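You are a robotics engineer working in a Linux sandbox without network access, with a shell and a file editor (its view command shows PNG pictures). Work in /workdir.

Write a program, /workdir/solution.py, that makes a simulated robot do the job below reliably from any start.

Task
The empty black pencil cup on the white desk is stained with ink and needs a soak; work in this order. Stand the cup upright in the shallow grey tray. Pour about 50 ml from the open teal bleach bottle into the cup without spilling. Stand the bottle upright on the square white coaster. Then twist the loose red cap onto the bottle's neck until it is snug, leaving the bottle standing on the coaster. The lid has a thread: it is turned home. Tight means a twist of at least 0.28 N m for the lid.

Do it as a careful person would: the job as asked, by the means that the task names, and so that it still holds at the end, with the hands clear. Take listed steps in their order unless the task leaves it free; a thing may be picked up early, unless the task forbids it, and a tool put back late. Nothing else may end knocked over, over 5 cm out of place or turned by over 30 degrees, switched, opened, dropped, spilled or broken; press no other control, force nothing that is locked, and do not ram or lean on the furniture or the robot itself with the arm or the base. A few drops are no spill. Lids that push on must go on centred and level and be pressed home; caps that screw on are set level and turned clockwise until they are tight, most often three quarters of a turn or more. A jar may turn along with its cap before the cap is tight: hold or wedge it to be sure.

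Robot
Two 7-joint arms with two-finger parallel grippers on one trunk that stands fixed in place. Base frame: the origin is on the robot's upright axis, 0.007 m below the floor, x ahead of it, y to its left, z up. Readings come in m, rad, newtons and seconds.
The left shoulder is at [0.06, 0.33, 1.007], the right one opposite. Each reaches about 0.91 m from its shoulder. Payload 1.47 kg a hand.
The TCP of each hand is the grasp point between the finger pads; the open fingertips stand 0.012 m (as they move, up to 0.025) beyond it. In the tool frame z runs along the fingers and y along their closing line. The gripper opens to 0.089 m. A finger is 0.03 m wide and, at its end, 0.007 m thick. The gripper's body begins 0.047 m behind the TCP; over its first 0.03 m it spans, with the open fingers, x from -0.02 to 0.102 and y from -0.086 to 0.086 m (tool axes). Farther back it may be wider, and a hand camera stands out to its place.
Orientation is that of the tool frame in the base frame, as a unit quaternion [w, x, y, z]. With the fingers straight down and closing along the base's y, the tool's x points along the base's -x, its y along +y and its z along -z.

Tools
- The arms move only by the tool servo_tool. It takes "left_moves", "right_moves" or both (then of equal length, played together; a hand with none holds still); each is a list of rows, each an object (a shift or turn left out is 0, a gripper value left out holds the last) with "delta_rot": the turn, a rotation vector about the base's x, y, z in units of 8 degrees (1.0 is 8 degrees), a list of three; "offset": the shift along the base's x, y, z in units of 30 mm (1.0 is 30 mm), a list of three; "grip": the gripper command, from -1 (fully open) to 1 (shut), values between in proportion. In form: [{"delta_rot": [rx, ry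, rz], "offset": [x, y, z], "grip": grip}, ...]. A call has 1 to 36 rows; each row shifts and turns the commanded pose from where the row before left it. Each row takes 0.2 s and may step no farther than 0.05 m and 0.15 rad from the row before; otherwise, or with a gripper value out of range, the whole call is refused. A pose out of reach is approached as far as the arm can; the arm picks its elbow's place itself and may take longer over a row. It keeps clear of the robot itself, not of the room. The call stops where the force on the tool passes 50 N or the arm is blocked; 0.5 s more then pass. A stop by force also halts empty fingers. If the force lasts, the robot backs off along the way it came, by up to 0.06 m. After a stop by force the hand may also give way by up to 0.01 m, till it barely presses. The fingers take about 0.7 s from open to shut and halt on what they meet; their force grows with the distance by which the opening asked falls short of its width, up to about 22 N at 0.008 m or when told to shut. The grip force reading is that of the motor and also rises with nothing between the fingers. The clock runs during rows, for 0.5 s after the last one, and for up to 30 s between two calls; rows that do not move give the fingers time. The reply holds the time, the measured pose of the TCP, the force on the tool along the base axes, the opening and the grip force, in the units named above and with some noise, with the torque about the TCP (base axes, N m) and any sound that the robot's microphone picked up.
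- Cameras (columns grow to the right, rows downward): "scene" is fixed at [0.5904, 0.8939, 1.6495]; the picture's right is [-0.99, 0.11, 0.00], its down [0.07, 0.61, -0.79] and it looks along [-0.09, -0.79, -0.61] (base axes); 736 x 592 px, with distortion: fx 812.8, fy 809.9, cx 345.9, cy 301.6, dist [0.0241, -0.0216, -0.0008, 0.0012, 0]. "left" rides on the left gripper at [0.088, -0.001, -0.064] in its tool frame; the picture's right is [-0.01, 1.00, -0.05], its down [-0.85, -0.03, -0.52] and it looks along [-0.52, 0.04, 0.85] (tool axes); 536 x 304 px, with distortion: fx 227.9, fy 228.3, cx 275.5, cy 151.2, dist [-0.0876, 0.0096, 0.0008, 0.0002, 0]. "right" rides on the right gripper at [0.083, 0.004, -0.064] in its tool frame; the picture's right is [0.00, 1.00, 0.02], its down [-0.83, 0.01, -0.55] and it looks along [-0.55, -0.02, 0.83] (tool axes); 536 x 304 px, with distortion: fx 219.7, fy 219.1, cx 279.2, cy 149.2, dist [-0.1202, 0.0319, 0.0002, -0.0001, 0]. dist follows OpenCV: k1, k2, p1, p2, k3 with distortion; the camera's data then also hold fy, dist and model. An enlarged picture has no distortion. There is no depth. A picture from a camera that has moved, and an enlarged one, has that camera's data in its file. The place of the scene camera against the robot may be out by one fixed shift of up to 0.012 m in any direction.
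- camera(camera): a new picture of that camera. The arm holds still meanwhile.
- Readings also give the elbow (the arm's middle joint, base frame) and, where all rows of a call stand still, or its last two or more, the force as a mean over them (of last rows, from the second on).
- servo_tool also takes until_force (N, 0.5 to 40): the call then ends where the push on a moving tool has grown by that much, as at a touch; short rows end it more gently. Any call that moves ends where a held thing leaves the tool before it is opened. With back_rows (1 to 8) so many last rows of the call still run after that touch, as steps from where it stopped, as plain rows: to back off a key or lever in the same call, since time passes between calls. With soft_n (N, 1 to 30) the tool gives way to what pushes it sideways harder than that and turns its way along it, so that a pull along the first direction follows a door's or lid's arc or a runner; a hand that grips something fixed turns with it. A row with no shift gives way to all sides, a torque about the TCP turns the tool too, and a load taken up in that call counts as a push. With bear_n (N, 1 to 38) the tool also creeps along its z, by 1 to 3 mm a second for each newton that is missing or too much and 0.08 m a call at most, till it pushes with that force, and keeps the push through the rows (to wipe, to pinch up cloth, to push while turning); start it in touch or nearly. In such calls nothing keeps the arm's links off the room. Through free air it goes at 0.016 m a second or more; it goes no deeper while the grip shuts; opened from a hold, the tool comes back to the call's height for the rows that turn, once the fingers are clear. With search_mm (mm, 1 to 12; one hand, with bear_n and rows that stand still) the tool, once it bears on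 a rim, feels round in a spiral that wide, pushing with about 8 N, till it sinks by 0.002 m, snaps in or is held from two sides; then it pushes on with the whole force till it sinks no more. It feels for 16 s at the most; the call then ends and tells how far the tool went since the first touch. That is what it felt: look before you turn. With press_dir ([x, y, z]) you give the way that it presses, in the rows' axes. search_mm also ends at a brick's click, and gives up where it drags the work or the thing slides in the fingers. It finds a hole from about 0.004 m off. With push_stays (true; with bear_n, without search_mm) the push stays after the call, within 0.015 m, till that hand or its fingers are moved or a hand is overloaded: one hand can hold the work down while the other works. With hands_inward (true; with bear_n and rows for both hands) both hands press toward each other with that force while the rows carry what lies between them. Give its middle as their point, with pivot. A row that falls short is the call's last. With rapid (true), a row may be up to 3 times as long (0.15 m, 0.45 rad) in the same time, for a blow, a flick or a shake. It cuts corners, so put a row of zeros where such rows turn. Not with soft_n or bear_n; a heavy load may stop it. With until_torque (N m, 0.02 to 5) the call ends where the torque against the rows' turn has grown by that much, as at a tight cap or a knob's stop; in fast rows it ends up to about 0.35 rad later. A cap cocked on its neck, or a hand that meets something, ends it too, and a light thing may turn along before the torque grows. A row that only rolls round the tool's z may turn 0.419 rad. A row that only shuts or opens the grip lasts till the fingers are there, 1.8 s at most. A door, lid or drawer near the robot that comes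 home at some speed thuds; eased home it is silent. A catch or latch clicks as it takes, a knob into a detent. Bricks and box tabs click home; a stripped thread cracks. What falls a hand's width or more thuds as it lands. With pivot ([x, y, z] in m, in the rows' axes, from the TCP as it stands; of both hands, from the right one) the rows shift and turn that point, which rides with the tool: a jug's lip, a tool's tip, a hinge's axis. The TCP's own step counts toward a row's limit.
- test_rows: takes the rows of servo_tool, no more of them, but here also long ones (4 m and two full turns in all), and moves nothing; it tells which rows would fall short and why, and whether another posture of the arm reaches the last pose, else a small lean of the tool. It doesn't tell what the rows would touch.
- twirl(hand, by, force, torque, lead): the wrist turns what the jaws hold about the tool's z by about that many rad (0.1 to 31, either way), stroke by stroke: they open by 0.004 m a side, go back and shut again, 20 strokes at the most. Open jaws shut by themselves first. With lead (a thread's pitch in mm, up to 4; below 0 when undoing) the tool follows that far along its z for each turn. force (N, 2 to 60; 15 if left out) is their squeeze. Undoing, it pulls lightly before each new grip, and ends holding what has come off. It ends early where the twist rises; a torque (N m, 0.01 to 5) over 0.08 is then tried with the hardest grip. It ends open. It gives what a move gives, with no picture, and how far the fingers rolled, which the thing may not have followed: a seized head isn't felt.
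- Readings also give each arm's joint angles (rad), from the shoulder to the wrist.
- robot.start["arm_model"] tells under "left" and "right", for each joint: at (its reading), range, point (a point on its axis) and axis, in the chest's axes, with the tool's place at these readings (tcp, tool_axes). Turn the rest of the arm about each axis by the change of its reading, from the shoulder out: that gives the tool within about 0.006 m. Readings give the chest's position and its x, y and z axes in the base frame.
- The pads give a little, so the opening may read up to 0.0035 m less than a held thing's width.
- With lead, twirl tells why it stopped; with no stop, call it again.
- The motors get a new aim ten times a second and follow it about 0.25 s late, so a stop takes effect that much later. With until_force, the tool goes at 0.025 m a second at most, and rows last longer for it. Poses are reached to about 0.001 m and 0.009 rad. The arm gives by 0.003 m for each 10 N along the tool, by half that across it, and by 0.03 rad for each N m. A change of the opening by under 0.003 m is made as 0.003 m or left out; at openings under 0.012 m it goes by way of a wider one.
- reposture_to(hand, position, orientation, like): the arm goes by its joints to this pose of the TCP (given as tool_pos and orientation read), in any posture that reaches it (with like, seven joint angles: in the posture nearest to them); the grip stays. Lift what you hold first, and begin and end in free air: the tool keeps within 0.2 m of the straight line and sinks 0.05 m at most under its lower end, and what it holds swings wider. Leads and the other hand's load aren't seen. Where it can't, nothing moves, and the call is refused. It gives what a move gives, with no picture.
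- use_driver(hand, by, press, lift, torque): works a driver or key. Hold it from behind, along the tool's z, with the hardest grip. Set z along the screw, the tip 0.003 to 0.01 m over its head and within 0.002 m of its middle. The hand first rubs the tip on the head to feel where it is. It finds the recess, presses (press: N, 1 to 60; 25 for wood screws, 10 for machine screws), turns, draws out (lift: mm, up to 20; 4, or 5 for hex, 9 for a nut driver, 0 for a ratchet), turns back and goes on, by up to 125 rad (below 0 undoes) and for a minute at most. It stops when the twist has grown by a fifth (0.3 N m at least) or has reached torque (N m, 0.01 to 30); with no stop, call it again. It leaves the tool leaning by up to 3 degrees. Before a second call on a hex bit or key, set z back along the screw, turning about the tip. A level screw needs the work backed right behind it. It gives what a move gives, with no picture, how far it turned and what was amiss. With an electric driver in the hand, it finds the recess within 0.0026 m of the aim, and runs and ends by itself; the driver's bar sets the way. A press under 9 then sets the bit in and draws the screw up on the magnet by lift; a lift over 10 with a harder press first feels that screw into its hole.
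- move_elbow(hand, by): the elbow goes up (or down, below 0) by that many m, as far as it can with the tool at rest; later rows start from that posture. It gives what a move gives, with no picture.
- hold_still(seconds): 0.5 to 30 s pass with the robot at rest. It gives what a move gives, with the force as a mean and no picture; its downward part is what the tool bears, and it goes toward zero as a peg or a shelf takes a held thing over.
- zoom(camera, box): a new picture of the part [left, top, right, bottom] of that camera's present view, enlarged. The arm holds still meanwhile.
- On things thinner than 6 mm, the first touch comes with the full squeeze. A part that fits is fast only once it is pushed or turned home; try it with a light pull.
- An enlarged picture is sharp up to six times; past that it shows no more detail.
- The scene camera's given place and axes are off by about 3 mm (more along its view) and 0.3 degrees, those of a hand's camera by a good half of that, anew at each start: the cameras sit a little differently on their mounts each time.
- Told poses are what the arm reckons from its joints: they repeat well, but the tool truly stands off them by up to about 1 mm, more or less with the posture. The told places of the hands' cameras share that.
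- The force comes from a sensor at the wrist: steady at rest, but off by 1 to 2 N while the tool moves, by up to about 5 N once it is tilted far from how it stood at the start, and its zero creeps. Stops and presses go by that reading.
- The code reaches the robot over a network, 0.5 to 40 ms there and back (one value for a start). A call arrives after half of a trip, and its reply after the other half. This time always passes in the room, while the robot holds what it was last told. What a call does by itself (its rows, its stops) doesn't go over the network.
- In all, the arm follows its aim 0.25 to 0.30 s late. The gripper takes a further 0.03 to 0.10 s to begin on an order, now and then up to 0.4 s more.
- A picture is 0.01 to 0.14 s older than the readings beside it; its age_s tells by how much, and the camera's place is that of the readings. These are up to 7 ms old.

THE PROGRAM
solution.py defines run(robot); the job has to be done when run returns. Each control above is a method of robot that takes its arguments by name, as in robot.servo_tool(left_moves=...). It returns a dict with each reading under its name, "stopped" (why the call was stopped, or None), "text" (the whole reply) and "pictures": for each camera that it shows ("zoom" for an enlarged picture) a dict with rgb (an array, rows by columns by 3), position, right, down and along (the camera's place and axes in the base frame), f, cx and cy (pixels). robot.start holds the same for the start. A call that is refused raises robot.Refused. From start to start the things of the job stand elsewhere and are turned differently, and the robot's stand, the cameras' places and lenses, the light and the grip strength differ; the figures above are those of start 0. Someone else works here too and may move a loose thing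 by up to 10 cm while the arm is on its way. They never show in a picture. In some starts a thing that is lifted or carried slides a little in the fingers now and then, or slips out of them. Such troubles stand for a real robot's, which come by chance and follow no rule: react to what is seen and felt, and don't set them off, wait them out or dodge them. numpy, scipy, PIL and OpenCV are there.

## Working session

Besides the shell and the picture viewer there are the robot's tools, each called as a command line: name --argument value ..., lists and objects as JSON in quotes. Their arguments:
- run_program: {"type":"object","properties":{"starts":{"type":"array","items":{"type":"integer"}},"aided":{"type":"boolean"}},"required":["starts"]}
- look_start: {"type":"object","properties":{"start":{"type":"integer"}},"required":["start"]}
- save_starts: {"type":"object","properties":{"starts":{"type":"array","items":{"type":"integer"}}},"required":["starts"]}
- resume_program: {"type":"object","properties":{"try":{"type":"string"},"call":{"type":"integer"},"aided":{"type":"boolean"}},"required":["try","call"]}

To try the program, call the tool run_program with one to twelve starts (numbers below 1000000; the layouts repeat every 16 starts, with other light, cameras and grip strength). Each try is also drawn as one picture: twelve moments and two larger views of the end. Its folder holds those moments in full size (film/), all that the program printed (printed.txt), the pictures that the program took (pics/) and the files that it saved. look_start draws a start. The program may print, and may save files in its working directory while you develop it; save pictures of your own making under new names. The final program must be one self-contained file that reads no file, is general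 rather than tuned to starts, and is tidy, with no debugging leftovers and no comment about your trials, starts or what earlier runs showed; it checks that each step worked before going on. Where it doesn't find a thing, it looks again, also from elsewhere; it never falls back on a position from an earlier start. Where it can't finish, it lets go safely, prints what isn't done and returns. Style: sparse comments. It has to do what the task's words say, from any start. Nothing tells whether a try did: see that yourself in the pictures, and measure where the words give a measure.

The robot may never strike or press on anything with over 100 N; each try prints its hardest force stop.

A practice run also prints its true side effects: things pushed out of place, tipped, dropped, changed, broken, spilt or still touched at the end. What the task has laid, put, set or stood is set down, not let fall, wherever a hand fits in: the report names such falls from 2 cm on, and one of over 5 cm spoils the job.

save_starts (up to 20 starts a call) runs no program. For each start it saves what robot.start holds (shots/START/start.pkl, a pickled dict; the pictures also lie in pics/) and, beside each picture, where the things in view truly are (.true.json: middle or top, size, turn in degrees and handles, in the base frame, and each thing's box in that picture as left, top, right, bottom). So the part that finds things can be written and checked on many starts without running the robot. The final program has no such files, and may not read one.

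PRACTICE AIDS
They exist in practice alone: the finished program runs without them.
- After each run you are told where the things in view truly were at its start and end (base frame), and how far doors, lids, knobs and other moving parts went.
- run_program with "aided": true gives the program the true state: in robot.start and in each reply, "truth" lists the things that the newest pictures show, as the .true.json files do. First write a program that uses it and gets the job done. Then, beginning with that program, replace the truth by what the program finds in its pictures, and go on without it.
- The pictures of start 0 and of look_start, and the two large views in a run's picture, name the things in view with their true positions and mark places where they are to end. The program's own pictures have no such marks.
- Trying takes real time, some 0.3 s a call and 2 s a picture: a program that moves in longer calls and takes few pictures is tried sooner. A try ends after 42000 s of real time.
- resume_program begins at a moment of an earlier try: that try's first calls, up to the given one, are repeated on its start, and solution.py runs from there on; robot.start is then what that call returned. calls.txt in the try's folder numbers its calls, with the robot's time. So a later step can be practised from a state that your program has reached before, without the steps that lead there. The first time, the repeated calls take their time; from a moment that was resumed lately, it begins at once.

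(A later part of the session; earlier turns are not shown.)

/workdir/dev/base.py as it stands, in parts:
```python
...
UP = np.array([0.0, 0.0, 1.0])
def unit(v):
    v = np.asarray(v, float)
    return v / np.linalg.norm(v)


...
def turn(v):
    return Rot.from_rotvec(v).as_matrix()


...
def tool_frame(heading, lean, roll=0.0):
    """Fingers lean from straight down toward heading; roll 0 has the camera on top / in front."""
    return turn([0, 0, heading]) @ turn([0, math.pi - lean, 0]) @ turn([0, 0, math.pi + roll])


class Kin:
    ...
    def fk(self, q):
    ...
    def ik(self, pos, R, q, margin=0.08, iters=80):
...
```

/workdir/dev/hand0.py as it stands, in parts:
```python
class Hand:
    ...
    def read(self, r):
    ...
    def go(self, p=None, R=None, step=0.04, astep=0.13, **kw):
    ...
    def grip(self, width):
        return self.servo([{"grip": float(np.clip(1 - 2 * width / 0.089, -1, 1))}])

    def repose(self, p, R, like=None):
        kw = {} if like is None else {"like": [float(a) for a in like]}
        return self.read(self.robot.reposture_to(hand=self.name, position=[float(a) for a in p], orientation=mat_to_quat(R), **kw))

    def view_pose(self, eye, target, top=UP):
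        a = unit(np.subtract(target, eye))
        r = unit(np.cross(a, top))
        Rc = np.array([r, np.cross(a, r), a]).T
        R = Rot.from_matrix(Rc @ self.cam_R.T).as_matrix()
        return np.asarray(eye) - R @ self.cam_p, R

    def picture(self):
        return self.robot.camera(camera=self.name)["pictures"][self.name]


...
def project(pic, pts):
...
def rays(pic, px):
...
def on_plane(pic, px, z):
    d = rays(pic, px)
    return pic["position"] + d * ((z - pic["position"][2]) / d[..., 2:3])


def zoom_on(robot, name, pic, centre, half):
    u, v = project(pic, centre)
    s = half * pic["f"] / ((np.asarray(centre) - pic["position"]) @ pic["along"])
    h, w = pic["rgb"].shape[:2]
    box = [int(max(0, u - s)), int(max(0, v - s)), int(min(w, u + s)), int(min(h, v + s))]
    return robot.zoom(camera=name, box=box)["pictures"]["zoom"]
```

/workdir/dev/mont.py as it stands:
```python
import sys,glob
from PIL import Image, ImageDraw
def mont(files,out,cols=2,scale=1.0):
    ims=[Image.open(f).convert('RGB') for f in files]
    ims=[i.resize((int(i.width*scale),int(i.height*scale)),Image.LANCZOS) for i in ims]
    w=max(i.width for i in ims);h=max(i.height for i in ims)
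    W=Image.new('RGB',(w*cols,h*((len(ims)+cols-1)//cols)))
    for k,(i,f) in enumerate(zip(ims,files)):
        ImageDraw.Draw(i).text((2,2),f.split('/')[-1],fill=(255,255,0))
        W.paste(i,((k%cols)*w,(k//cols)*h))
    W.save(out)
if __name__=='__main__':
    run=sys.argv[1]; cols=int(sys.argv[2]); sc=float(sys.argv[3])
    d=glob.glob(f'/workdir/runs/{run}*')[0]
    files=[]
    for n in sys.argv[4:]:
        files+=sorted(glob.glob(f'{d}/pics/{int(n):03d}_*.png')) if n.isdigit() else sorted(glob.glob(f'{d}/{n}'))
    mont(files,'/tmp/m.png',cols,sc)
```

run_program --starts '[0,2]' --aided true

```text
start 0: the program ran to its end; ended at 10 s after 6 calls; force stops 0; side effects: none; picture: runs/003_start0/film.png
truly, at the start (base frame, m): pencil cup middle [0.822, 0.175, 0.804], turned -99.0 degrees; stone tray middle [0.621, 0.104, 0.767], turned -94.0 degrees; bleach bottle middle [0.615, -0.082, 0.888], turned -21.0 degrees; transfer coaster middle [0.593, -0.177, 0.76], turned -103.0 degrees
truly, at the end (base frame, m): pencil cup middle [0.822, 0.175, 0.804], turned -99.0 degrees; stone tray middle [0.621, 0.104, 0.767], turned -94.0 degrees; bleach bottle middle [0.615, -0.082, 0.888], turned -21.0 degrees; transfer coaster middle [0.593, -0.177, 0.76], turned -103.0 degrees; cd player play button middle [0.749, 0.079, 0.86], slid to -0.0 (shut 0.0, open 0.003); cd player skip button middle [0.747, 0.053, 0.86], slid to -0.0 (shut 0.0, open 0.003); desk lamp middle [0.789, 0.242, 0.916], turned -95.0 degrees; desk lamp power switch middle [0.738, 0.291, 0.791], turned to -0.0 degrees (shut 0.0, open 50.0); cd player stop button middle [0.74, -0.03, 0.86], slid to -0.0 (shut 0.0, open 0.003); cd player lid middle [0.826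, 0.013, 0.887], turned to -0.0 degrees (shut 0.0, open 85.0); cd player middle [0.813, 0.014, 0.813], turned -95.0 degrees; desk drawer middle [0.7, 0.201, 0.645], slid to 0.0 (shut 0.0, open 0.3); soap dispenser pump middle [0.777, 0.521, 0.844], slid to -0.0 (shut 0.0, open 0.013); lid middle [0.803, -0.148, 0.771], turned -112.0 degrees; soap dispenser middle [0.779, 0.511, 0.757], turned -75.0 degrees; headset middle [0.642, 0.553, 0.766], turned -87.0 degrees
truly, parts that move: cd player stop button slides from 0 (shut) to 3 (open) mm: -0 at the start, -0 to -0 on the way, -0 at the end; cd player skip button slides from 0 (shut) to 3 (open) mm: -0 at the start, -0 to -0 on the way, -0 at the end; cd player lid turns from 0 (shut) to 85 (open) degrees: -0 at the start, -0 to -0 on the way, -0 at the end; cd player play button slides from 0 (shut) to 3 (open) mm: -0 at the start, -0 to -0 on the way, -0 at the end; desk lamp power switch turns from 0 (shut) to 50 (open) degrees: -0 at the start, -0 to -0 on the way, -0 at the end; desk drawer slides from 0 (shut) to 300 (open) mm: 0 at the start, 0 to 0 on the way, 0 at the end; soap dispenser pump slides from 0 (shut) to 13 (open) mm: -0 at the start, -0 to -0 on the way, -0 at the end
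right 4.2 [ 0.103 -0.389  0.232  2.264 -0.323  0.49   0.613]
left 6.9 [-0.045 -0.614  0.415  2.534 -0.377  0.358  0.731]
left 9.6 [-1.525 -1.883  1.84   2.347  0.492 -0.719  1.548]

start 2: the program ran to its end; ended at 10 s after 6 calls; force stops 0; side effects: none; picture: runs/003_start2/film.png
truly, at the start (base frame, m): pencil cup middle [0.825, 0.223, 0.807], turned -89.0 degrees; stone tray middle [0.634, 0.158, 0.77], turned -90.0 degrees; bleach bottle middle [0.602, -0.031, 0.891], turned -66.0 degrees; transfer coaster middle [0.677, -0.144, 0.763], turned 90.0 degrees
truly, at the end (base frame, m): pencil cup middle [0.825, 0.223, 0.807], turned -89.0 degrees; stone tray middle [0.634, 0.158, 0.77], turned -90.0 degrees; bleach bottle middle [0.602, -0.031, 0.891], turned -66.0 degrees; transfer coaster middle [0.677, -0.144, 0.763], turned 90.0 degrees; cd player play button middle [0.765, 0.129, 0.863], slid to -0.0 (shut 0.0, open 0.003); cd player skip button middle [0.765, 0.103, 0.863], slid to -0.0 (shut 0.0, open 0.003); desk lamp middle [0.79, 0.294, 0.919], turned -89.0 degrees; desk lamp power switch middle [0.734, 0.339, 0.794], turned to -0.0 degrees (shut 0.0, open 50.0); cd player stop button middle [0.766, 0.019, 0.863], slid to -0.0 (shut 0.0, open 0.003); cd player lid middle [0.848, 0.07, 0.89], turned to -0.0 degrees (shut 0.0, open 85.0); cd player middle [0.835, 0.07, 0.816], turned -89.0 degrees; desk drawer middle [0.705, 0.246, 0.648], slid to 0.0 (shut 0.0, open 0.3); soap dispenser pump middle [0.751, 0.571, 0.847], slid to -0.0 (shut 0.0, open 0.013); soap dispenser middle [0.755, 0.562, 0.76], turned -69.0 degrees; headset middle [0.614, 0.59, 0.769], turned -81.0 degrees; lid middle [0.815, -0.154,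 0.774], turned -63.0 degrees
truly, parts that move: cd player stop button slides from 0 (shut) to 3 (open) mm: -0 at the start, -0 to -0 on the way, -0 at the end; cd player play button slides from 0 (shut) to 3 (open) mm: -0 at the start, -0 to -0 on the way, -0 at the end; cd player skip button slides from 0 (shut) to 3 (open) mm: -0 at the start, -0 to -0 on the way, -0 at the end; desk lamp power switch turns from 0 (shut) to 50 (open) degrees: -0 at the start, -0 to -0 on the way, -0 at the end; cd player lid turns from 0 (shut) to 85 (open) degrees: -0 at the start, -0 to -0 on the way, -0 at the end; desk drawer slides from 0 (shut) to 300 (open) mm: 0 at the start, 0 to 0 on the way, 0 at the end; soap dispenser pump slides from 0 (shut) to 13 (open) mm: -0 at the start, -0 to -0 on the way, -0 at the end
right 4.1 [ 0.117 -0.386  0.225  2.19  -0.178  0.654  0.482]
left 7.5 [-0.459 -0.803  0.761  2.583  0.709  0.316 -0.122]
left 10.4 [-1.656 -1.96   1.822  2.334  0.52  -0.874  1.662]
```

```bash
cd /workdir/runs; ls 003_start0; python3 -c "
import json
for s in (0,2):
    T=json.load(open(f'003_start{s}/truth.json'))
    for n,t in T.items():
        if any(k in n for k in ('lamp','player','lid','book')) and 'button' not in n: print(s,{k:v for k,v in t.items()})
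"; cd ../dev; python3 -c "
from mont import mont
import glob
f=[]
for s in (0,2): f+=[glob.glob(f'../runs/003_start{s}/pics/{n:03d}_*.png')[0] for n in (2,4,6)]
mont(f,'/tmp/m.png',3,1)"
```

```text
calls.txt
film
film.png
pics
printed.txt
solution.py
truth.json
0 {'name': 'cd player lid', 'centre': [0.826, 0.013, 0.887], 'handles': [[0.753, 0.019, 0.877]], 'moves': 'turns', 'axis': [0.08, 1.0, 0.0], 'pivot': [0.893, 0.007, 0.859], 'now': -0.0, 'shut_open': [0.0, 85.0]}
0 {'name': 'book', 'centre': [0.622, -0.371, 0.761], 'size': [0.2, 0.18, 0.008], 'yaw': -104.0, 'tilt': 0, 'foot_top_z': [0.757, 0.765]}
0 {'name': 'book', 'centre': [0.702, -0.383, 0.791], 'size': [0.165, 0.12, 0.012], 'yaw': -102.0, 'tilt': 0, 'foot_top_z': [0.785, 0.797]}
0 {'name': 'lid', 'centre': [0.803, -0.148, 0.771], 'size': [0.036, 0.036, 0.028], 'yaw': -112.0, 'tilt': 0, 'foot_top_z': [0.757, 0.785]}
0 {'name': 'desk lamp', 'centre': [0.789, 0.242, 0.916], 'size': [0.241, 0.144, 0.319], 'yaw': -95.0, 'tilt': 0, 'foot_top_z': [0.757, 1.076]}
0 {'name': 'desk lamp power switch', 'centre': [0.738, 0.291, 0.791], 'handles': [[0.736, 0.291, 0.796]], 'moves': 'turns', 'axis': [0.08, 1.0, 0.0], 'pivot': [0.745, 0.29, 0.777], 'now': -0.0, 'shut_open': [0.0, 50.0]}
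0 {'name': 'cd player', 'centre': [0.813, 0.014, 0.813], 'size': [0.195, 0.165, 0.113], 'yaw': -95.0, 'tilt': 0, 'foot_top_z': [0.757, 0.87]}
2 {'name': 'book', 'centre': [0.675, -0.335, 0.764], 'size': [0.2, 0.18, 0.008], 'yaw': -84.0, 'tilt': 0, 'foot_top_z': [0.76, 0.768]}
2 {'name': 'book', 'centre': [0.754, -0.32, 0.794], 'size': [0.165, 0.12, 0.012], 'yaw': -82.0, 'tilt': 0, 'foot_top_z': [0.788, 0.8]}
2 {'name': 'desk lamp', 'centre': [0.79, 0.294, 0.919], 'size': [0.241, 0.144, 0.319], 'yaw': -89.0, 'tilt': 0, 'foot_top_z': [0.76, 1.079]}
2 {'name': 'desk lamp power switch', 'centre': [0.734, 0.339, 0.794], 'handles': [[0.732, 0.339, 0.799]], 'moves': 'turns', 'axis': [-0.01, 1.0, 0.0], 'pivot': [0.741, 0.339, 0.78], 'now': -0.0, 'shut_open': [0.0, 50.0]}
2 {'name': 'cd player lid', 'centre': [0.848, 0.07, 0.89], 'handles': [[0.775, 0.069, 0.88]], 'moves': 'turns', 'axis': [-0.01, 1.0, 0.0], 'pivot': [0.916, 0.07, 0.862], 'now': -0.0, 'shut_open': [0.0, 85.0]}
2 {'name': 'cd player', 'centre': [0.835, 0.07, 0.816], 'size': [0.195, 0.165, 0.113], 'yaw': -89.0, 'tilt': 0, 'foot_top_z': [0.76, 0.873]}
2 {'name': 'lid', 'centre': [0.815, -0.154, 0.774], 'size': [0.036, 0.036, 0.028], 'yaw': -63.0, 'tilt': 0, 'foot_top_z': [0.76, 0.788]}Traceback (most recent call last):
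  File "<string>", line 5, in <module>
    for s in (0,2): f+=[glob.glob(f'../runs/003_start{s}/pics/{n:03d}_*.png')[0] for n in (2,4,6)]
                        ~~~~~~~~~~~~~~~~~~~~~~~~~~~~~~~~~~~~~~~~~~~~~~~~~~~~~^^^
IndexError: list index out of range
```

View /tmp/m.png

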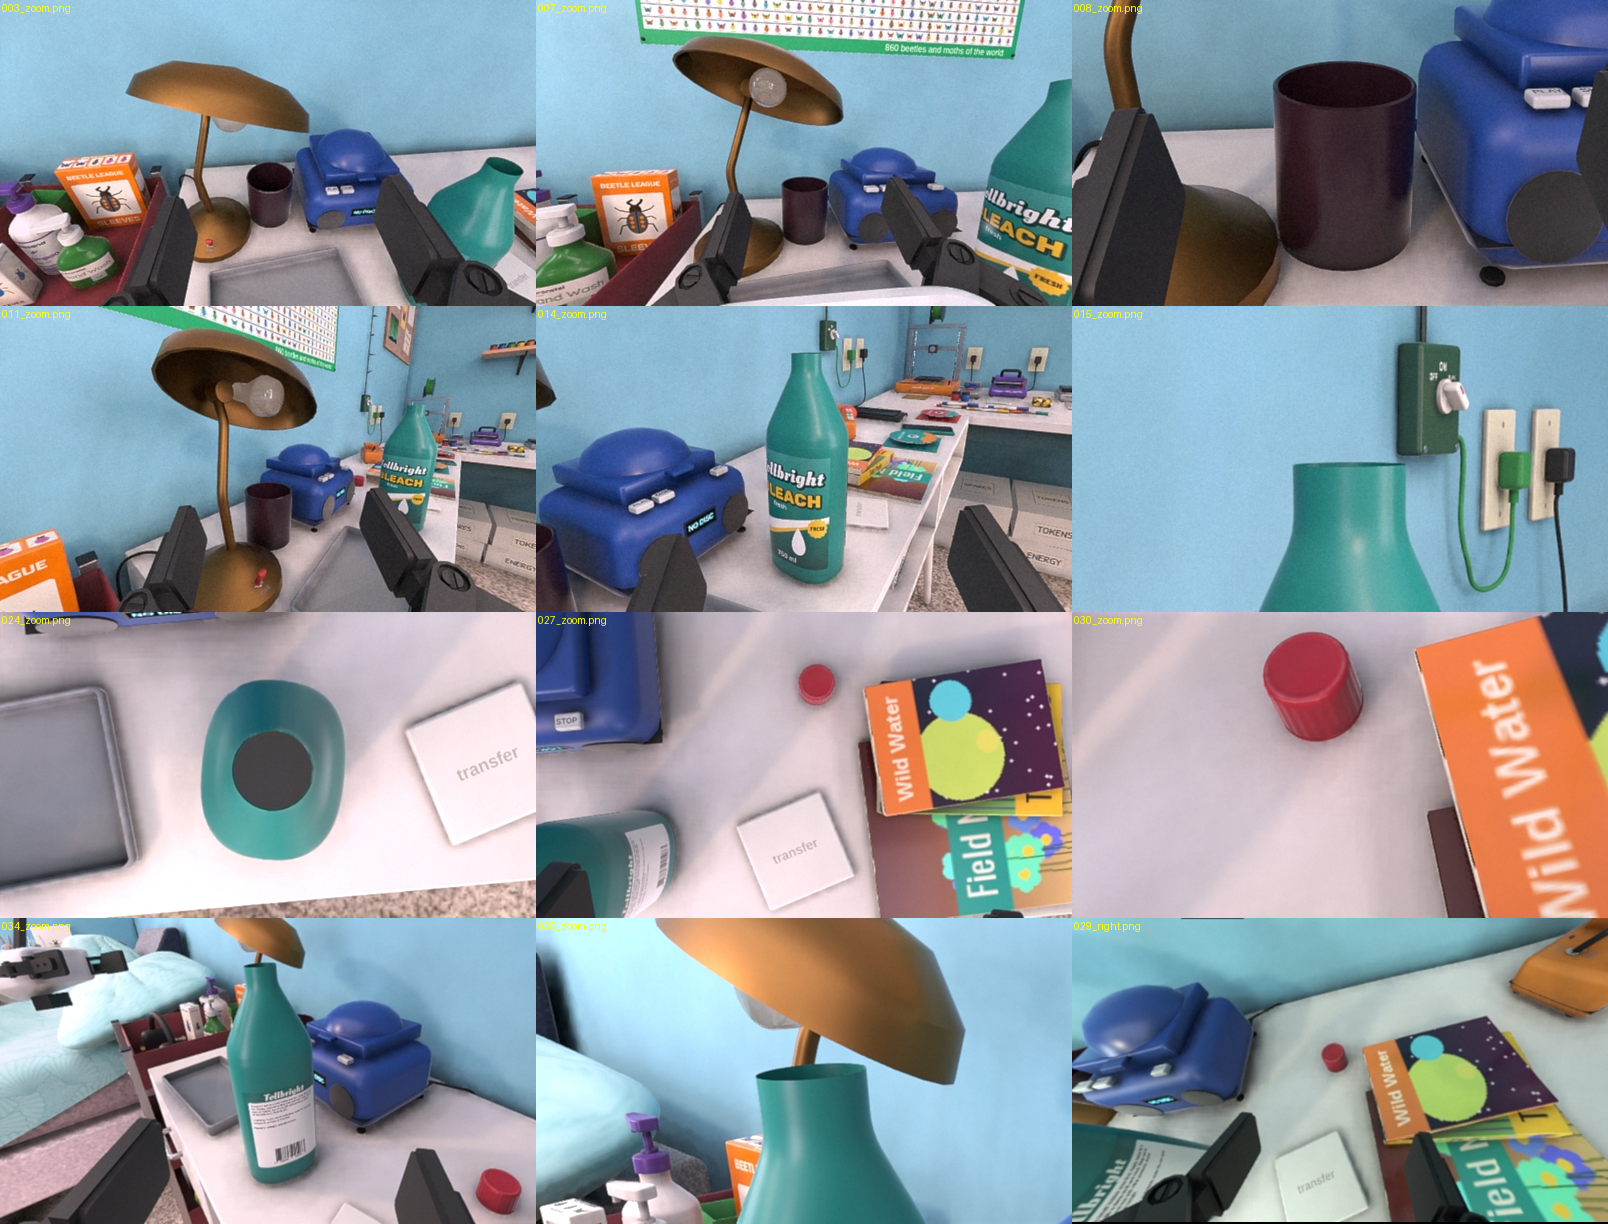

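```bash
cd /workdir/runs; ls 003_start0/pics | grep png; cat 003_start0/calls.txt; cd ../dev; cat > util.py <<'EOF'
import json,glob,os
import numpy as np
from PIL import Image
exec(open('/workdir/dev/base.py').read()); exec(open('/workdir/dev/hand0.py').read())
np.set_printoptions(precision=4,suppress=True,linewidth=170)
def loadpic(f):
    j=json.load(open(f[:-4]+'.json'))
    for k in ('position','right','down','along'): j[k]=np.array(j[k],float)
    j['rgb']=np.array(Image.open(f).convert('RGB'))
    return j
def pic(run,n):
    return loadpic(glob.glob(f'/workdir/runs/{run}*/pics/{n:03d}_*.png')[0])
def tri(obs):
    A=np.zeros((3,3));b=np.zeros(3)
    for p,px in obs:
        d=unit(rays(p,px));M=np.eye(3)-np.outer(d,d);A+=M;b+=M@p['position']
    X=np.linalg.solve(A,b)
    return X,[np.round(project(p,X)-px,1) for p,px in obs]
EOF
cat > t2.py <<'EOF'
from util import *
import matplotlib
EOF
python3 t2.py; cat > t2.py <<'EOF'
from util import *
import pickle
# carve lamp in start-1 frame
ps=[pic('002',n) for n in (2,3,6,7,10,11)]
ps.append(pickle.load(open('../shots/1/start.pkl','rb'))['pictures']['scene'])
ps.append(pickle.load(open('../shots/1/start.pkl','rb'))['pictures']['left'])
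d=np.radians(5); Rz=turn([0,0,d]); org=np.array([0.796,0.089,0.745])
g=np.stack(np.meshgrid(np.arange(-0.16,0.08,0.004),np.arange(0.06,0.40,0.004),np.arange(0.0,0.34,0.004),indexing='ij'),-1)
W=g@Rz.T+org
occ=np.ones(g.shape[:3],bool)
for p in ps:
    im=p['rgb'].astype(float);r,gg,b=im[...,0],im[...,1],im[...,2]
    free=(b>r*0.85)&(im.max(-1)>90)
    uv=np.round(project(p,W)).astype(int);h,w=free.shape
    ins=(uv[...,0]>=0)&(uv[...,0]<w)&(uv[...,1]>=0)&(uv[...,1]<h)
    occ&=~(ins&free[np.clip(uv[...,1],0,h-1),np.clip(uv[...,0],0,w-1)])
for k in range(0,85,3):
    P=g[:,:,k][occ[:,:,k]]
    n,lab=cv2.connectedComponents(occ[:,:,k].astype(np.uint8))
    out=[]
    for i in range(1,n):
        P=g[:,:,k][lab==i]
        if len(P)>3: out.append('x %.3f..%.3f y %.3f..%.3f'%(P[:,0].min(),P[:,0].max(),P[:,1].min(),P[:,1].max()))
    print('z %.3f'%g[0,0,k,2],' | '.join(out))
EOF
python3 t2.py
```

```text
000_left.png
000_right.png
000_scene.png
002_right.png
005_left.png
007_left.png
1 4.2 s reposture_to
2 4.2 s camera
3 6.9 s reposture_to
4 6.9 s camera
5 9.6 s reposture_to
6 9.6 s camera
z 0.000 x -0.160..-0.064 y 0.356..0.396 | x -0.112..0.076 y 0.112..0.340 | x -0.068..0.076 y 0.356..0.396
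z 0.012 x -0.160..-0.076 y 0.352..0.396 | x -0.116..0.076 y 0.112..0.336 | x -0.076..0.072 y 0.352..0.396 | x 0.028..0.040 y 0.148..0.168 | x 0.064..0.076 y 0.372..0.380
z 0.024 x -0.160..-0.088 y 0.348..0.396 | x -0.116..0.076 y 0.132..0.324 | x -0.088..0.064 y 0.344..0.396 | x -0.020..0.020 y 0.108..0.132 | x 0.004..0.016 y 0.348..0.352
z 0.036 x -0.160..-0.100 y 0.344..0.396 | x -0.116..0.072 y 0.108..0.316 | x -0.116..0.052 y 0.340..0.396 | x -0.080..-0.056 y 0.328..0.328
z 0.048 x -0.160..-0.112 y 0.352..0.396 | x -0.132..0.036 y 0.336..0.396 | x -0.116..-0.020 y 0.200..0.308 | x -0.092..-0.048 y 0.316..0.324 | x -0.080..0.036 y 0.104..0.196 | x -0.008..0.068 y 0.284..0.312
z 0.060 x -0.160..-0.124 y 0.364..0.396 | x -0.144..-0.004 y 0.332..0.396 | x -0.116..-0.028 y 0.208..0.296 | x -0.092..-0.060 y 0.308..0.320 | x -0.084..0.032 y 0.104..0.200 | x -0.036..-0.004 y 0.388..0.396 | x -0.012..0.060 y 0.288..0.308
z 0.072 x -0.156..-0.016 y 0.328..0.396 | x -0.148..-0.140 y 0.388..0.392 | x -0.116..-0.032 y 0.220..0.288 | x -0.096..-0.072 y 0.296..0.316 | x -0.084..0.032 y 0.112..0.196 | x -0.036..-0.012 y 0.392..0.396 | x -0.024..-0.020 y 0.100..0.108 | x -0.008..0.052 y 0.288..0.304
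z 0.084 x -0.160..-0.072 y 0.324..0.396 | x -0.136..-0.120 y 0.388..0.396 | x -0.128..-0.044 y 0.324..0.376 | x -0.120..-0.064 y 0.240..0.280 | x -0.096..0.032 y 0.116..0.200 | x -0.056..-0.032 y 0.272..0.284 | x -0.032..-0.020 y 0.344..0.352 | x -0.032..-0.020 y 0.388..0.396 | x -0.004..0.044 y 0.292..0.304
z 0.096 x -0.160..-0.116 y 0.320..0.376 | x -0.160..-0.120 y 0.356..0.396 | x -0.140..-0.040 y 0.320..0.392 | x -0.116..-0.072 y 0.240..0.272 | x -0.108..-0.080 y 0.364..0.388 | x -0.100..0.012 y 0.128..0.196 | x -0.060..-0.048 y 0.324..0.336 | x -0.052..-0.032 y 0.272..0.284 | x 0.004..0.028 y 0.296..0.300
z 0.108 x -0.160..-0.140 y 0.320..0.356 | x -0.160..-0.120 y 0.356..0.396 | x -0.140..-0.108 y 0.316..0.340 | x -0.132..-0.100 y 0.344..0.380 | x -0.120..-0.072 y 0.244..0.268 | x -0.100..-0.028 y 0.152..0.196 | x -0.100..-0.052 y 0.344..0.384 | x -0.052..-0.032 y 0.276..0.284
z 0.120 x -0.156..-0.132 y 0.332..0.348 | x -0.160..-0.060 y 0.340..0.396 | x -0.152..-0.128 y 0.312..0.328 | x -0.120..-0.072 y 0.248..0.272 | x -0.120..-0.112 y 0.328..0.332 | x -0.096..-0.068 y 0.184..0.192 | x -0.052..-0.032 y 0.276..0.284
z 0.132 x -0.160..-0.064 y 0.308..0.396 | x -0.116..-0.072 y 0.256..0.272 | x -0.048..-0.032 y 0.276..0.284
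z 0.144 x -0.160..-0.104 y 0.304..0.396 | x -0.112..-0.080 y 0.256..0.272 | x -0.044..-0.028 y 0.272..0.280
z 0.156 x -0.160..-0.144 y 0.300..0.344 | x -0.044..-0.024 y 0.272..0.276
z 0.168 x -0.044..-0.020 y 0.268..0.272
z 0.180 x -0.036..-0.020 y 0.264..0.272
z 0.192 x -0.032..-0.020 y 0.260..0.268
z 0.204 x -0.036..0.020 y 0.104..0.176 | x -0.036..-0.012 y 0.260..0.264
z 0.216 x -0.056..0.032 y 0.104..0.228 | x -0.056..-0.040 y 0.252..0.256 | x -0.032..-0.008 y 0.256..0.264
z 0.228 x -0.080..0.028 y 0.168..0.268 | x -0.072..0.000 y 0.108..0.180 | x 0.036..0.044 y 0.248..0.252 | x 0.076..0.076 y 0.188..0.200
z 0.240 x -0.104..0.024 y 0.204..0.292 | x -0.088..0.020 y 0.112..0.200 | x 0.032..0.068 y 0.252..0.280 | x 0.072..0.076 y 0.172..0.212
z 0.252 x -0.096..-0.012 y 0.124..0.192 | x -0.076..-0.072 y 0.200..0.204 | x -0.064..0.072 y 0.240..0.316 | x -0.020..-0.008 y 0.136..0.148 | x -0.024..0.028 y 0.204..0.236 | x -0.004..0.020 y 0.180..0.196 | x 0.072..0.076 y 0.220..0.228 | x 0.072..0.076 y 0.236..0.248
z 0.264 x -0.108..0.072 y 0.228..0.336 | x -0.104..0.016 y 0.132..0.228 | x -0.064..-0.048 y 0.216..0.220 | x -0.012..0.004 y 0.204..0.208 | x 0.068..0.072 y 0.216..0.240
z 0.276 x -0.108..0.016 y 0.148..0.340 | x -0.040..0.016 y 0.180..0.208 | x 0.004..0.016 y 0.208..0.216 | x 0.012..0.064 y 0.252..0.324
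z 0.288 x -0.108..0.036 y 0.168..0.332 | x -0.008..0.008 y 0.324..0.328
z 0.300 x -0.088..0.004 y 0.196..0.324
z 0.312 x -0.056..-0.036 y 0.244..0.292
z 0.324 
z 0.336 x -0.160..-0.148 y 0.264..0.280Traceback (most recent call last):
  File "/workdir/dev/t2.py", line 2, in <module>
    import matplotlib
ModuleNotFoundError: No module named 'matplotlib'
```

```bash
cd /workdir/dev; cat > t3.py <<'EOF'
from util import *
bot=np.array([0.614,0.012,0.745])
def teal(p):
    im=cv2.GaussianBlur(p['rgb'],(0,0),0.7).astype(float)
    return (im[...,1]>im[...,2]*0.97)&(im[...,1]>im[...,0]*1.35)
for n in (14,15,34,35):
    p=pic('002',n); m=teal(p)
    v=bot-p['position']; v[2]=0; v=unit(v); side=np.array([-v[1],v[0],0])
    print(n,'view az',np.degrees(np.arctan2(v[1],v[0])))
    out=[]
    for z in (list(np.arange(0.0,0.03,0.005))+list(np.arange(0.13,0.27,0.01)) if n in(14,34) else np.arange(0.225,0.27,0.003)):
        s=np.arange(-0.06,0.06,0.0002)
        uv=np.round(project(p,bot+[0,0,z]+s[:,None]*side)).astype(int)
        ok=(uv[:,1]>=0)&(uv[:,1]<306)&(uv[:,0]>=0)&(uv[:,0]<536)
        k=np.zeros(len(s),bool);k[ok]=m[uv[ok,1],uv[ok,0]]
        if k.any(): out.append('%.3f:%.1f(%.1f)'%(z,500*(s[k].max()-s[k].min()),500*(s[k].max()+s[k].min())))
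    print(' '.join(out))
p=pic('002',24); m=teal(p)|((p['rgb'][...,2].astype(int)-p['rgb'][...,0])>40)
m[:30]=0
c=max(cv2.findContours(m.astype(np.uint8),cv2.RETR_EXTERNAL,cv2.CHAIN_APPROX_NONE)[0],key=len)[:,0]
P=(on_plane(p,c,0.745+0.165)-bot)@turn([0,0,np.radians(174)])
P[:,:2]-=(P.max(0)+P.min(0))[:2]/2
for a in range(0,91,10):
    d=np.array([np.cos(np.radians(a)),np.sin(np.radians(a)),0]);s=P@d;print(a,round(1000*(s.max()-s.min()),1),end='; ')
from scipy.optimize import least_squares
f=lambda x:(np.abs(P[:,0]/x[0])**x[2]+np.abs(P[:,1]/x[1])**x[2])**(1/x[2])-1
print(least_squares(f,[.044,.035,2.5]).x)
EOF
python3 t3.py
cat > t4.py <<'EOF'
from util import *
import pickle
s=pickle.load(open('../shots/1/start.pkl','rb'))
rng=np.random.default_rng(0)
r=np.radians
def fam(h,p,R,name):
    K=Kin(s,h);S=[]
    for i in range(150):
        q=K.ik(np.array(p),R,rng.uniform(K.lo,K.hi)*[0.6,1,0.8,1,1,1,1],margin=0.15)
        if q is None: continue
        e=K.fk(q)[2][3]
        if abs(q[0])<1.7 and e[2]>1.0 and all(np.abs(q-o).max()>0.45 for o,_ in S): S.append((q,e))
    print(name)
    for q,e in sorted(S,key=lambda a:a[1][1]): print('   ',np.round(q,2),np.round(e,2))
fam('left',(0.80,0.22,0.84),tool_frame(r(8),r(50),np.pi),'cup')
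fam('left',(0.60,0.17,0.84),tool_frame(r(8),r(50),np.pi),'tray')
fam('left',(0.60,-0.08,0.87),tool_frame(r(-20),r(90),0),'bottle')
fam('left',(0.57,0.0,0.88),tool_frame(r(-20),r(90),r(-85)),'pour')
fam('left',(0.68,-0.2,0.88),tool_frame(r(-35),r(90),0),'coaster')
print(tool_frame(r(-20),r(90),r(-85)))
EOF
python3 t4.py
```

```text
14 view az -55.7755831835964
0.000:40.4(-3.2) 0.005:40.2(-3.2) 0.010:40.7(-2.7) 0.015:33.4(-11.0) 0.020:36.2(-8.0) 0.025:38.4(-5.6) 0.130:39.3(-5.5) 0.140:39.5(-5.9) 0.150:41.8(-4.4) 0.160:40.3(-3.3) 0.170:38.4(-2.8) 0.180:34.5(-2.3) 0.190:29.6(-2.8) 0.200:25.2(-1.8) 0.210:29.0(-10.8) 0.220:15.8(-1.8) 0.230:21.0(-10.2) 0.240:30.0(-18.4) 0.250:7.1(-22.5) 0.260:2.3(-16.7) 0.270:7.0(-22.2)
15 view az -55.7755831835964
0.225:29.3(-16.7) 0.228:28.9(-16.9) 0.231:28.4(-17.6) 0.234:29.0(-17.8) 0.237:30.5(-18.9) 0.240:30.6(-19.0) 0.243:9.3(-40.1) 0.246:8.9(-23.5) 0.249:8.5(-22.9) 0.252:7.8(-22.2) 0.255:7.8(-22.2) 0.258:4.4(-18.8) 0.261:4.0(-18.4) 0.264:7.7(-22.1) 0.267:7.7(-22.3) 0.270:7.5(-22.1)
34 view az 67.94191817159856
0.000:41.8(-1.4) 0.005:4.4(35.4) 0.010:4.4(36.0) 0.015:5.0(36.0) 0.020:4.2(36.0) 0.025:4.8(36.0) 0.130:41.2(2.8) 0.140:40.6(2.8) 0.150:40.5(3.5) 0.160:39.9(2.3) 0.170:37.7(3.9) 0.180:33.4(3.6) 0.190:42.4(15.4) 0.200:26.5(5.3) 0.210:25.1(7.1) 0.220:14.3(0.3) 0.230:12.6(1.6) 0.240:12.5(1.3)
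35 view az 67.94191817159856
0.225:12.4(2.6) 0.228:12.3(2.1) 0.231:11.8(2.2) 0.234:11.8(2.4) 0.237:12.8(1.2) 0.240:12.6(1.6) 0.243:14.5(-0.5)
0 86.2; 10 86.6; 20 87.2; 30 86.6; 40 84.6; 50 81.2; 60 77.9; 70 73.4; 80 68.8; 90 64.7; [0.0377 0.0281 2.4868]
cup
    [ 0.98  1.21 -1.    1.5   1.64  0.24  2.53] [0.26 0.12 1.08]
    [ 0.73  1.3  -1.29  1.15 -1.63 -0.6  -0.39] [0.31 0.18 1.07]
    [ 0.68  0.94 -0.52  1.6   0.87 -0.1   2.9 ] [0.28 0.18 1.14]
    [ 0.64  0.9  -0.52  1.67  0.35 -0.14 -2.9 ] [0.28 0.2  1.15]
    [ 0.61  0.89 -0.57  1.68 -0.17 -0.14 -2.42] [0.28 0.21 1.16]
    [ 0.55  1.1  -0.69  0.98 -2.69 -0.39  0.24] [0.32 0.21 1.1 ]
    [ 0.42  1.04 -0.2   1.    2.52 -0.39  1.02] [0.32 0.23 1.11]
    [ 0.52  0.86 -0.56  1.58 -0.96 -0.09 -1.69] [0.29 0.23 1.16]
    [ 0.24  0.8  -0.18  1.5  -1.48  0.11 -1.4 ] [0.3  0.28 1.17]
    [ 0.08  1.06  0.51  1.15  1.55 -0.65  1.53] [0.33 0.28 1.11]
    [-0.18  1.41  1.33  1.08  0.99 -1.05  1.28] [0.36 0.33 1.04]
    [-0.25  0.86  0.53  1.51 -1.82  0.45 -1.45] [0.31 0.37 1.16]
    [-0.55  1.09  1.01  1.55 -2.05  0.74 -1.6 ] [0.32 0.43 1.12]
tray
    [-1.62 -1.08  1.71  2.3  -0.98 -0.53 -1.18] [0.12 0.07 1.14]
    [-1.56 -0.94  2.04  2.11  2.22  0.07  2.02] [0.1  0.08 1.16]
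    [ 1.52  0.87 -1.05  2.06  2.39  0.01  1.79] [0.12 0.09 1.18]
    [-1.65 -0.84  1.9   2.4  -0.5  -0.39 -1.78] [0.13 0.11 1.19]
    [-1.69 -0.81  2.13  2.01  2.66 -0.04  1.44] [0.13 0.11 1.19]
    [ 1.41  0.78 -1.01  1.98  2.9  -0.06  1.14] [0.14 0.12 1.2 ]
    [ 1.42  0.72 -1.05  2.43  0.04 -0.36 -2.32] [0.14 0.13 1.21]
    [ 1.36  0.71 -1.04  1.98 -2.9  -0.06  0.58] [0.15 0.13 1.21]
    [ 1.26  0.61 -0.76  2.39  0.61 -0.4  -2.9 ] [0.16 0.15 1.22]
    [ 0.53  0.51  0.1   2.25  1.09 -0.68  2.67] [0.22 0.23 1.24]
    [ 0.89  0.37 -0.6   2.17 -2.07  0.24 -0.6 ] [0.17 0.24 1.26]
    [ 0.06  0.31  0.28  2.22 -2.03  0.46 -0.82] [0.2  0.31 1.27]
    [-0.41  1.22  1.31  2.1   0.89 -1.44  1.98] [0.34 0.4  1.09]
    [-0.86  0.85  1.32  2.3  -2.16  1.03 -1.18] [0.25 0.47 1.19]
    [-0.97  1.56  1.54  2.37 -2.46  1.53 -1.57] [0.27 0.54 1.01]
bottle
    [ 1.62  1.49 -1.02  1.94  0.7  -0.85  0.81] [0.09 0.03 1.  ]
    [-1.27 -1.49  1.85  1.86 -2.46  0.44 -2.31] [0.02 0.03 1.02]
    [-1.65 -1.33  2.31  1.9   0.71 -0.97  0.56] [0.12 0.04 1.04]
    [ 1.33  1.2  -0.63  1.86  0.68 -1.08  0.35] [0.16 0.06 1.07]
    [ 1.56  0.9  -0.85  1.97 -2.48  0.83 -2.9 ] [0.1  0.08 1.16]
    [ 0.44  1.17  0.52  1.74  0.28 -1.45 -0.53] [0.31 0.18 1.08]
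    [ 0.73  0.63  0.06  2.04 -2.68  1.15  2.9 ] [0.22 0.18 1.21]
    [ 0.22  0.73  0.58  2.06 -2.83  1.27  2.65] [0.28 0.25 1.2 ]
pour
    [-1.57 -1.33  2.2   2.24  0.58 -1.12  2.33] [0.1  0.04 1.05]
    [ 1.37  1.13 -0.71  2.2   0.56 -1.25  2.05] [0.15 0.06 1.1 ]
    [-1.44 -0.81  2.16  2.27 -2.6   0.95 -1.27] [0.07 0.09 1.19]
    [ 1.03  0.47 -0.32  2.32 -2.72  1.18 -1.67] [0.17 0.19 1.25]
    [ 0.3   0.48  0.39  2.34 -2.84  1.29 -1.93] [0.22 0.26 1.24]
    [-0.69  1.45  1.23  2.35  2.9   1.33 -2.9 ] [0.32 0.48 1.03]
coaster
    [ 1.28  1.16 -0.79  1.34 -2.78  0.63 -2.71] [0.18 0.07 1.09]
    [ 0.86  1.35 -0.2   1.14  0.26 -0.89  0.04] [0.26 0.11 1.02]
    [ 0.52  1.41  0.54  1.11  0.01 -0.93 -0.54] [0.3  0.16 1.01]
[[ 0.3407 -0.0298  0.9397]
 [ 0.9361 -0.0819 -0.342 ]
 [ 0.0872  0.9962  0.    ]]
```

```bash
cd /workdir/dev; cat > t3.py <<'EOF'
from util import *
from scipy.ndimage import map_coordinates
bot=np.array([0.614,0.012,0.745])
ims=[]
for n in (14,15,34,35):
    p=pic('002',n)
    v=bot-p['position']; v[2]=0; v=unit(v); side=np.array([v[1],-v[0],0])
    s=np.arange(-0.06,0.06,0.0003); z=np.arange(0.27,-0.01,-0.0003)
    P=bot+z[:,None,None]*UP+s[None,:,None]*side
    uv=project(p,P).astype(np.float32)
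    im=cv2.remap(p['rgb'],uv[...,0],uv[...,1],cv2.INTER_LINEAR).copy()
    for zz in np.arange(0,0.27,0.01):
        r=int((0.27-zz)/0.0003); cv2.line(im,(0,r),(30 if round(zz*100)%5 else 60,r),(255,255,0),1)
        if round(zz*100)%2==0: cv2.putText(im,str(round(zz*1000)),(32,r),0,0.4,(255,0,0),1)
    for ss in np.arange(-0.05,0.051,0.01):
        c=int((ss+0.06)/0.0003); im[::12,c]=(255,0,0); im[1::12,c]=(255,0,0)
    ims.append(im)
Image.fromarray(np.hstack(ims)).save('/tmp/m.png')
EOF
python3 t3.py
sed -i '/^fam(/d;/^print(tool/d' t4.py; cat >> t4.py <<'EOF'
fam('right',(0.60,-0.08,0.87),tool_frame(r(25),r(90),0),'bottle')
fam('right',(0.60,-0.08,0.87),tool_frame(r(-10),r(90),0),'bottle-10')
fam('right',(0.60,-0.08,0.87),tool_frame(r(60),r(90),0),'bottle60')
fam('right',(0.63,0.0,0.88),tool_frame(r(10),r(90),r(-85)),'pour')
fam('right',(0.60,-0.2,0.88),tool_frame(r(-15),r(90),0),'coaster')
fam('right',(0.55,-0.25,0.88),tool_frame(r(-15),r(90),0),'coaster near')
fam('left',(0.60,-0.2,0.88),tool_frame(r(-20),r(90),0),'coaster')
fam('left',(0.68,-0.2,0.88),tool_frame(r(-20),r(90),0),'coaster far')
EOF
python3 t4.py
```

```text
bottle
    [-0.9   1.24  1.17  2.35  2.78  1.05  2.17] [ 0.28 -0.52  1.08]
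    [-0.4   1.35  0.93  2.23 -0.33 -1.43 -0.93] [ 0.35 -0.4   1.04]
    [-1.59 -0.87  2.13  2.38 -2.89  1.18 -2.51] [ 0.11 -0.09  1.18]
    [ 1.7   1.11 -1.13  2.36 -2.82  1.1  -2.29] [ 0.07 -0.05  1.12]
    [ 1.35  1.47 -1.03  2.24  0.36 -1.39  1.08] [ 0.17 -0.05  1.01]
    [-1.29 -1.48  1.92  2.33 -2.74  0.97 -1.96] [ 0.03 -0.03  1.02]
bottle-10
    [-0.42  1.2   1.14  2.3  -2.9   1.91  2.17] [ 0.34 -0.4   1.09]
    [ 0.27  0.61  0.49  2.23 -2.33  1.53  2.7 ] [ 0.25 -0.25  1.22]
    [ 0.84  0.55 -0.1   2.2  -2.16  1.3   2.85] [ 0.2  -0.19  1.23]
    [ 0.7   1.04  0.11  1.88  0.93 -1.51 -0.24] [ 0.27 -0.15  1.11]
    [-1.65 -1.28  2.38  1.98  1.34 -0.87  0.16] [ 0.12 -0.04  1.05]
    [ 1.52  1.3  -0.78  1.98  1.35 -0.84  0.17] [ 0.11 -0.04  1.05]
bottle60
    [-0.75  1.41  0.89  1.98 -1.43 -0.71 -0.21] [ 0.3  -0.5   1.02]
    [ 0.07  0.55  0.05  2.2   2.17  1.32 -2.84] [ 0.26 -0.31  1.23]
    [ 0.09  1.03 -0.02  1.88 -0.98 -1.46  0.2 ] [ 0.34 -0.31  1.11]
    [ 1.28  1.2  -1.15  2.3   2.9   1.92 -2.16] [ 0.19 -0.07  1.09]
pour
    [-0.23  0.89  0.93  2.15 -2.9   1.42  0.92] [ 0.31 -0.34  1.17]
    [ 0.4   0.59  0.29  2.12 -2.65  1.24  1.31] [ 0.24 -0.24  1.22]
    [ 0.87  0.58 -0.2   2.09 -2.54  1.11  1.49] [ 0.2  -0.18  1.22]
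    [ 0.54  1.05  0.25  1.83  0.49 -1.43 -1.8 ] [ 0.29 -0.17  1.11]
    [ 1.33  0.73 -0.68  2.06 -2.44  0.94  1.71] [ 0.15 -0.12  1.2 ]
    [-1.66 -0.84  2.28  2.04 -2.41  0.84  1.82] [ 0.12 -0.09  1.18]
    [-1.58 -1.44  2.14  2.02  0.76 -0.83 -0.73] [ 0.11 -0.04  1.02]
coaster
    [-0.73  1.05  1.15  2.5  -2.9   1.83  2.26] [ 0.29 -0.47  1.14]
    [ 0.49  0.41  0.05  2.42 -2.33  1.36  2.9 ] [ 0.2  -0.25  1.25]
    [ 0.63  0.92 -0.05  2.17  0.86 -1.51 -0.01] [ 0.28 -0.18  1.14]
    [ 1.7   1.02 -1.18  2.32 -2.07  0.65 -2.9 ] [ 0.08 -0.07  1.14]
    [ 1.49  1.32 -0.88  2.3   1.08 -0.85  0.58] [ 0.12 -0.04  1.05]
    [-1.63 -1.34  2.24  2.3   1.07 -0.82  0.61] [ 0.12 -0.04  1.04]
coaster near
    [-1.14  1.42  1.16  2.71  2.9   1.84  1.89] [ 0.22 -0.58  1.03]
    [-0.84  0.8   1.15  2.71 -2.82  1.81  2.46] [ 0.25 -0.47  1.2 ]
    [-0.33  0.39  0.77  2.67 -2.51  1.59  2.82] [ 0.21 -0.34  1.26]
    [ 0.83  0.91 -0.3   2.45  0.87 -1.51  0.3 ] [ 0.25 -0.15  1.15]
    [ 1.7   0.75 -1.13  2.57 -2.19  0.92 -2.9 ] [ 0.08 -0.11  1.21]
    [-1.67 -1.25  2.31  2.54  0.97 -1.03  0.76] [ 0.13 -0.05  1.06]
    [-1.22 -1.34  1.84  2.48 -2.21  0.44 -2.49] [ 0.01 -0.04  1.06]
    [ 1.55  1.33 -0.88  2.56  0.96 -0.95  0.84] [ 0.11 -0.04  1.04]
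coaster
    [-1.41 -1.43  1.86  1.49 -1.99  0.28 -2.9 ] [0.06 0.03 1.03]
    [ 1.39  1.38 -0.64  1.33  1.07 -0.8  -0.05] [0.15 0.05 1.02]
    [ 1.06  1.28 -0.09  1.25  0.81 -1.05 -0.37] [0.21 0.07 1.04]
    [ 0.66  1.42  0.7   1.16  0.35 -1.27 -0.85] [0.27 0.12 1.01]
    [ 0.82  0.82  0.13  1.65 -2.5   1.06  2.68] [0.23 0.14 1.17]
    [ 0.17  1.15  0.95  1.71 -2.9   1.32  2.22] [0.33 0.24 1.1 ]
coaster far
    [ 1.46  1.55 -1.38  1.17 -1.91  0.17 -2.9 ] [0.14 0.04 1.  ]
    [-1.68 -1.55  1.76  1.17 -1.91  0.17 -2.9 ] [0.14 0.04 1.  ]
    [ 1.1   1.05 -0.45  1.3  -2.34  0.69  2.9 ] [0.21 0.09 1.11]
    [ 0.25  1.19  0.82  1.4  -2.9   1.07  2.26] [0.33 0.22 1.08]
```

View /tmp/m.png

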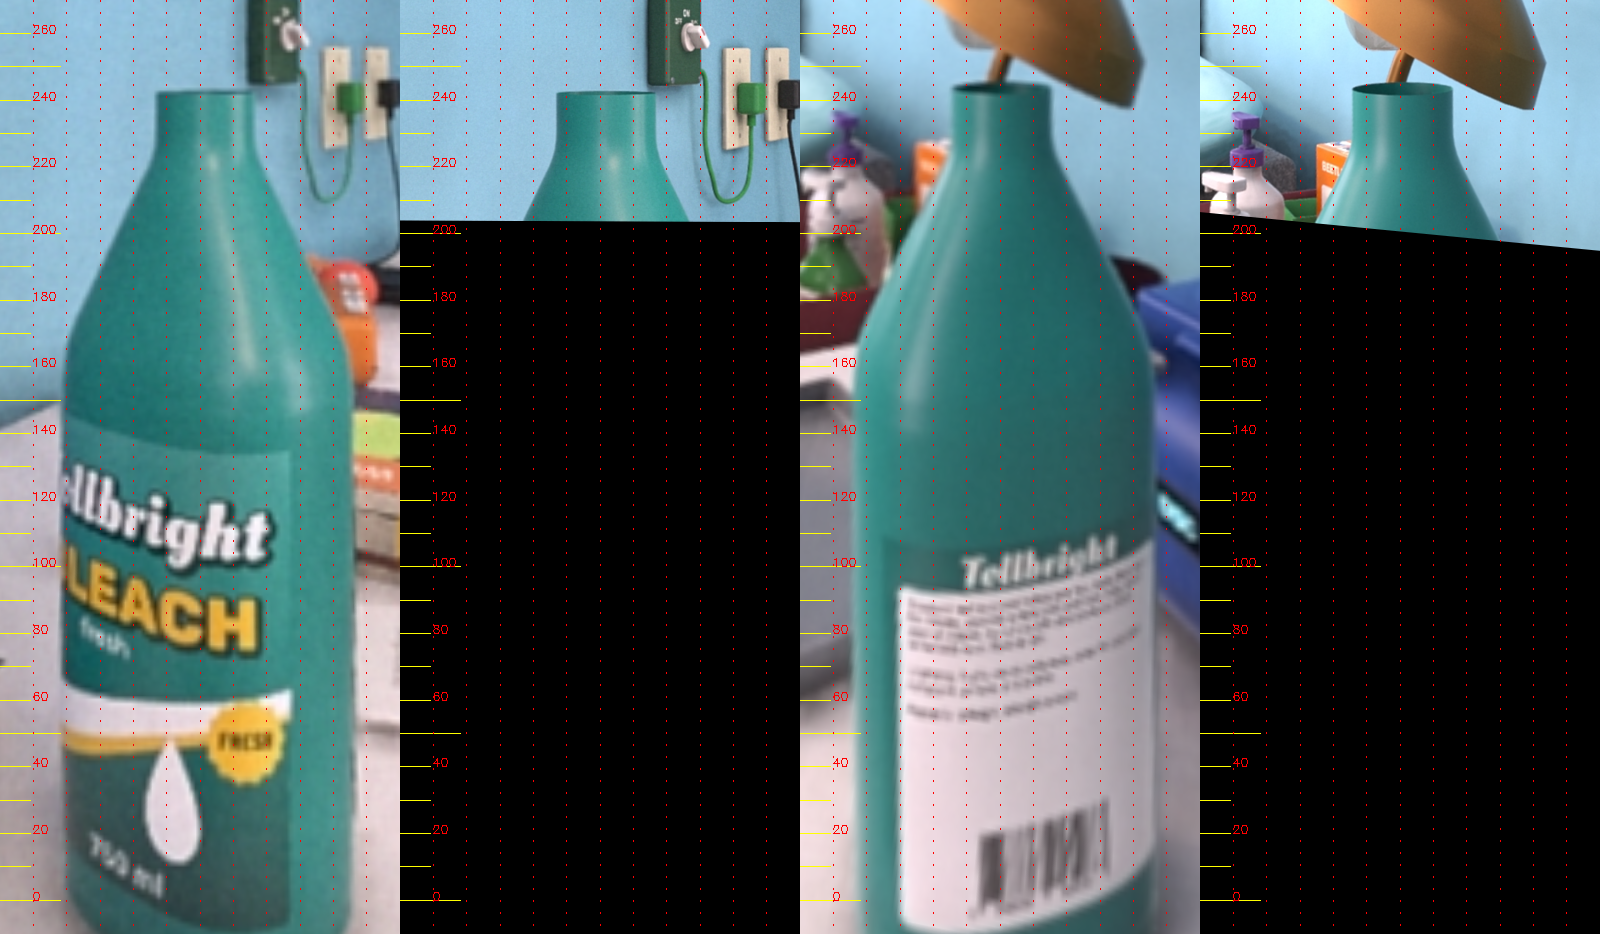

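```bash
cd /workdir/dev && cat > ex3.py <<'EOF'
import pickle
def run(robot):
    np.set_printoptions(precision=4, suppress=True, linewidth=160)
    L, Rh = Hand(robot, "left"), Hand(robot, "right")
    r = math.radians
    out = []
    L.repose((0.48, 0.2, 1.15), tool_frame(0, r(60), math.pi), like=[0.5, 0.2, -0.3, 2.2, -2.0, 0.4, -0.6])
    print(L.q)
    p, R = Rh.view_pose((0.42, -0.22, 1.2), (0.42, 0.2, 1.19))
    Rh.repose(p, R); print(Rh.q)
    for w in (0.089, 0.07, 0.02, 0.0):
        L.grip(w); print(L.opening)
        pic = Rh.picture()
        out.append((zoom_on(robot, "right", pic, (0.42, 0.2, 1.19), 0.13), L.p, L.R, L.opening))
    L.go(R=tool_frame(0, r(60), -math.pi / 2)); print(L.q)
    for w in (0.02, 0.07, 0.089):
        L.grip(w); print(L.opening)
        pic = Rh.picture()
        out.append((zoom_on(robot, "right", pic, (0.42, 0.2, 1.19), 0.13), L.p, L.R, L.opening))
    L.repose((0.4, 0.45, 1.15), tool_frame(0, r(20), math.pi))
    p, R = Rh.view_pose((0.72, -0.25, 0.985), (0.72, 0.25, 0.975))
    Rh.repose(p + [-0.1, -0.05, 0.2], R); print(Rh.q)
    Rh.go(p + [0, -0.05, 0.1]); Rh.go(p); print(Rh.q)
    pic = Rh.picture()
    out.append((zoom_on(robot, "right", pic, (0.72, 0.25, 0.93), 0.14), L.p, L.R, L.opening))
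    pickle.dump(out, open("o.pkl", "wb"))
EOF
cat base.py hand0.py ex3.py > ../solution.py
```

```text
(no output)
```

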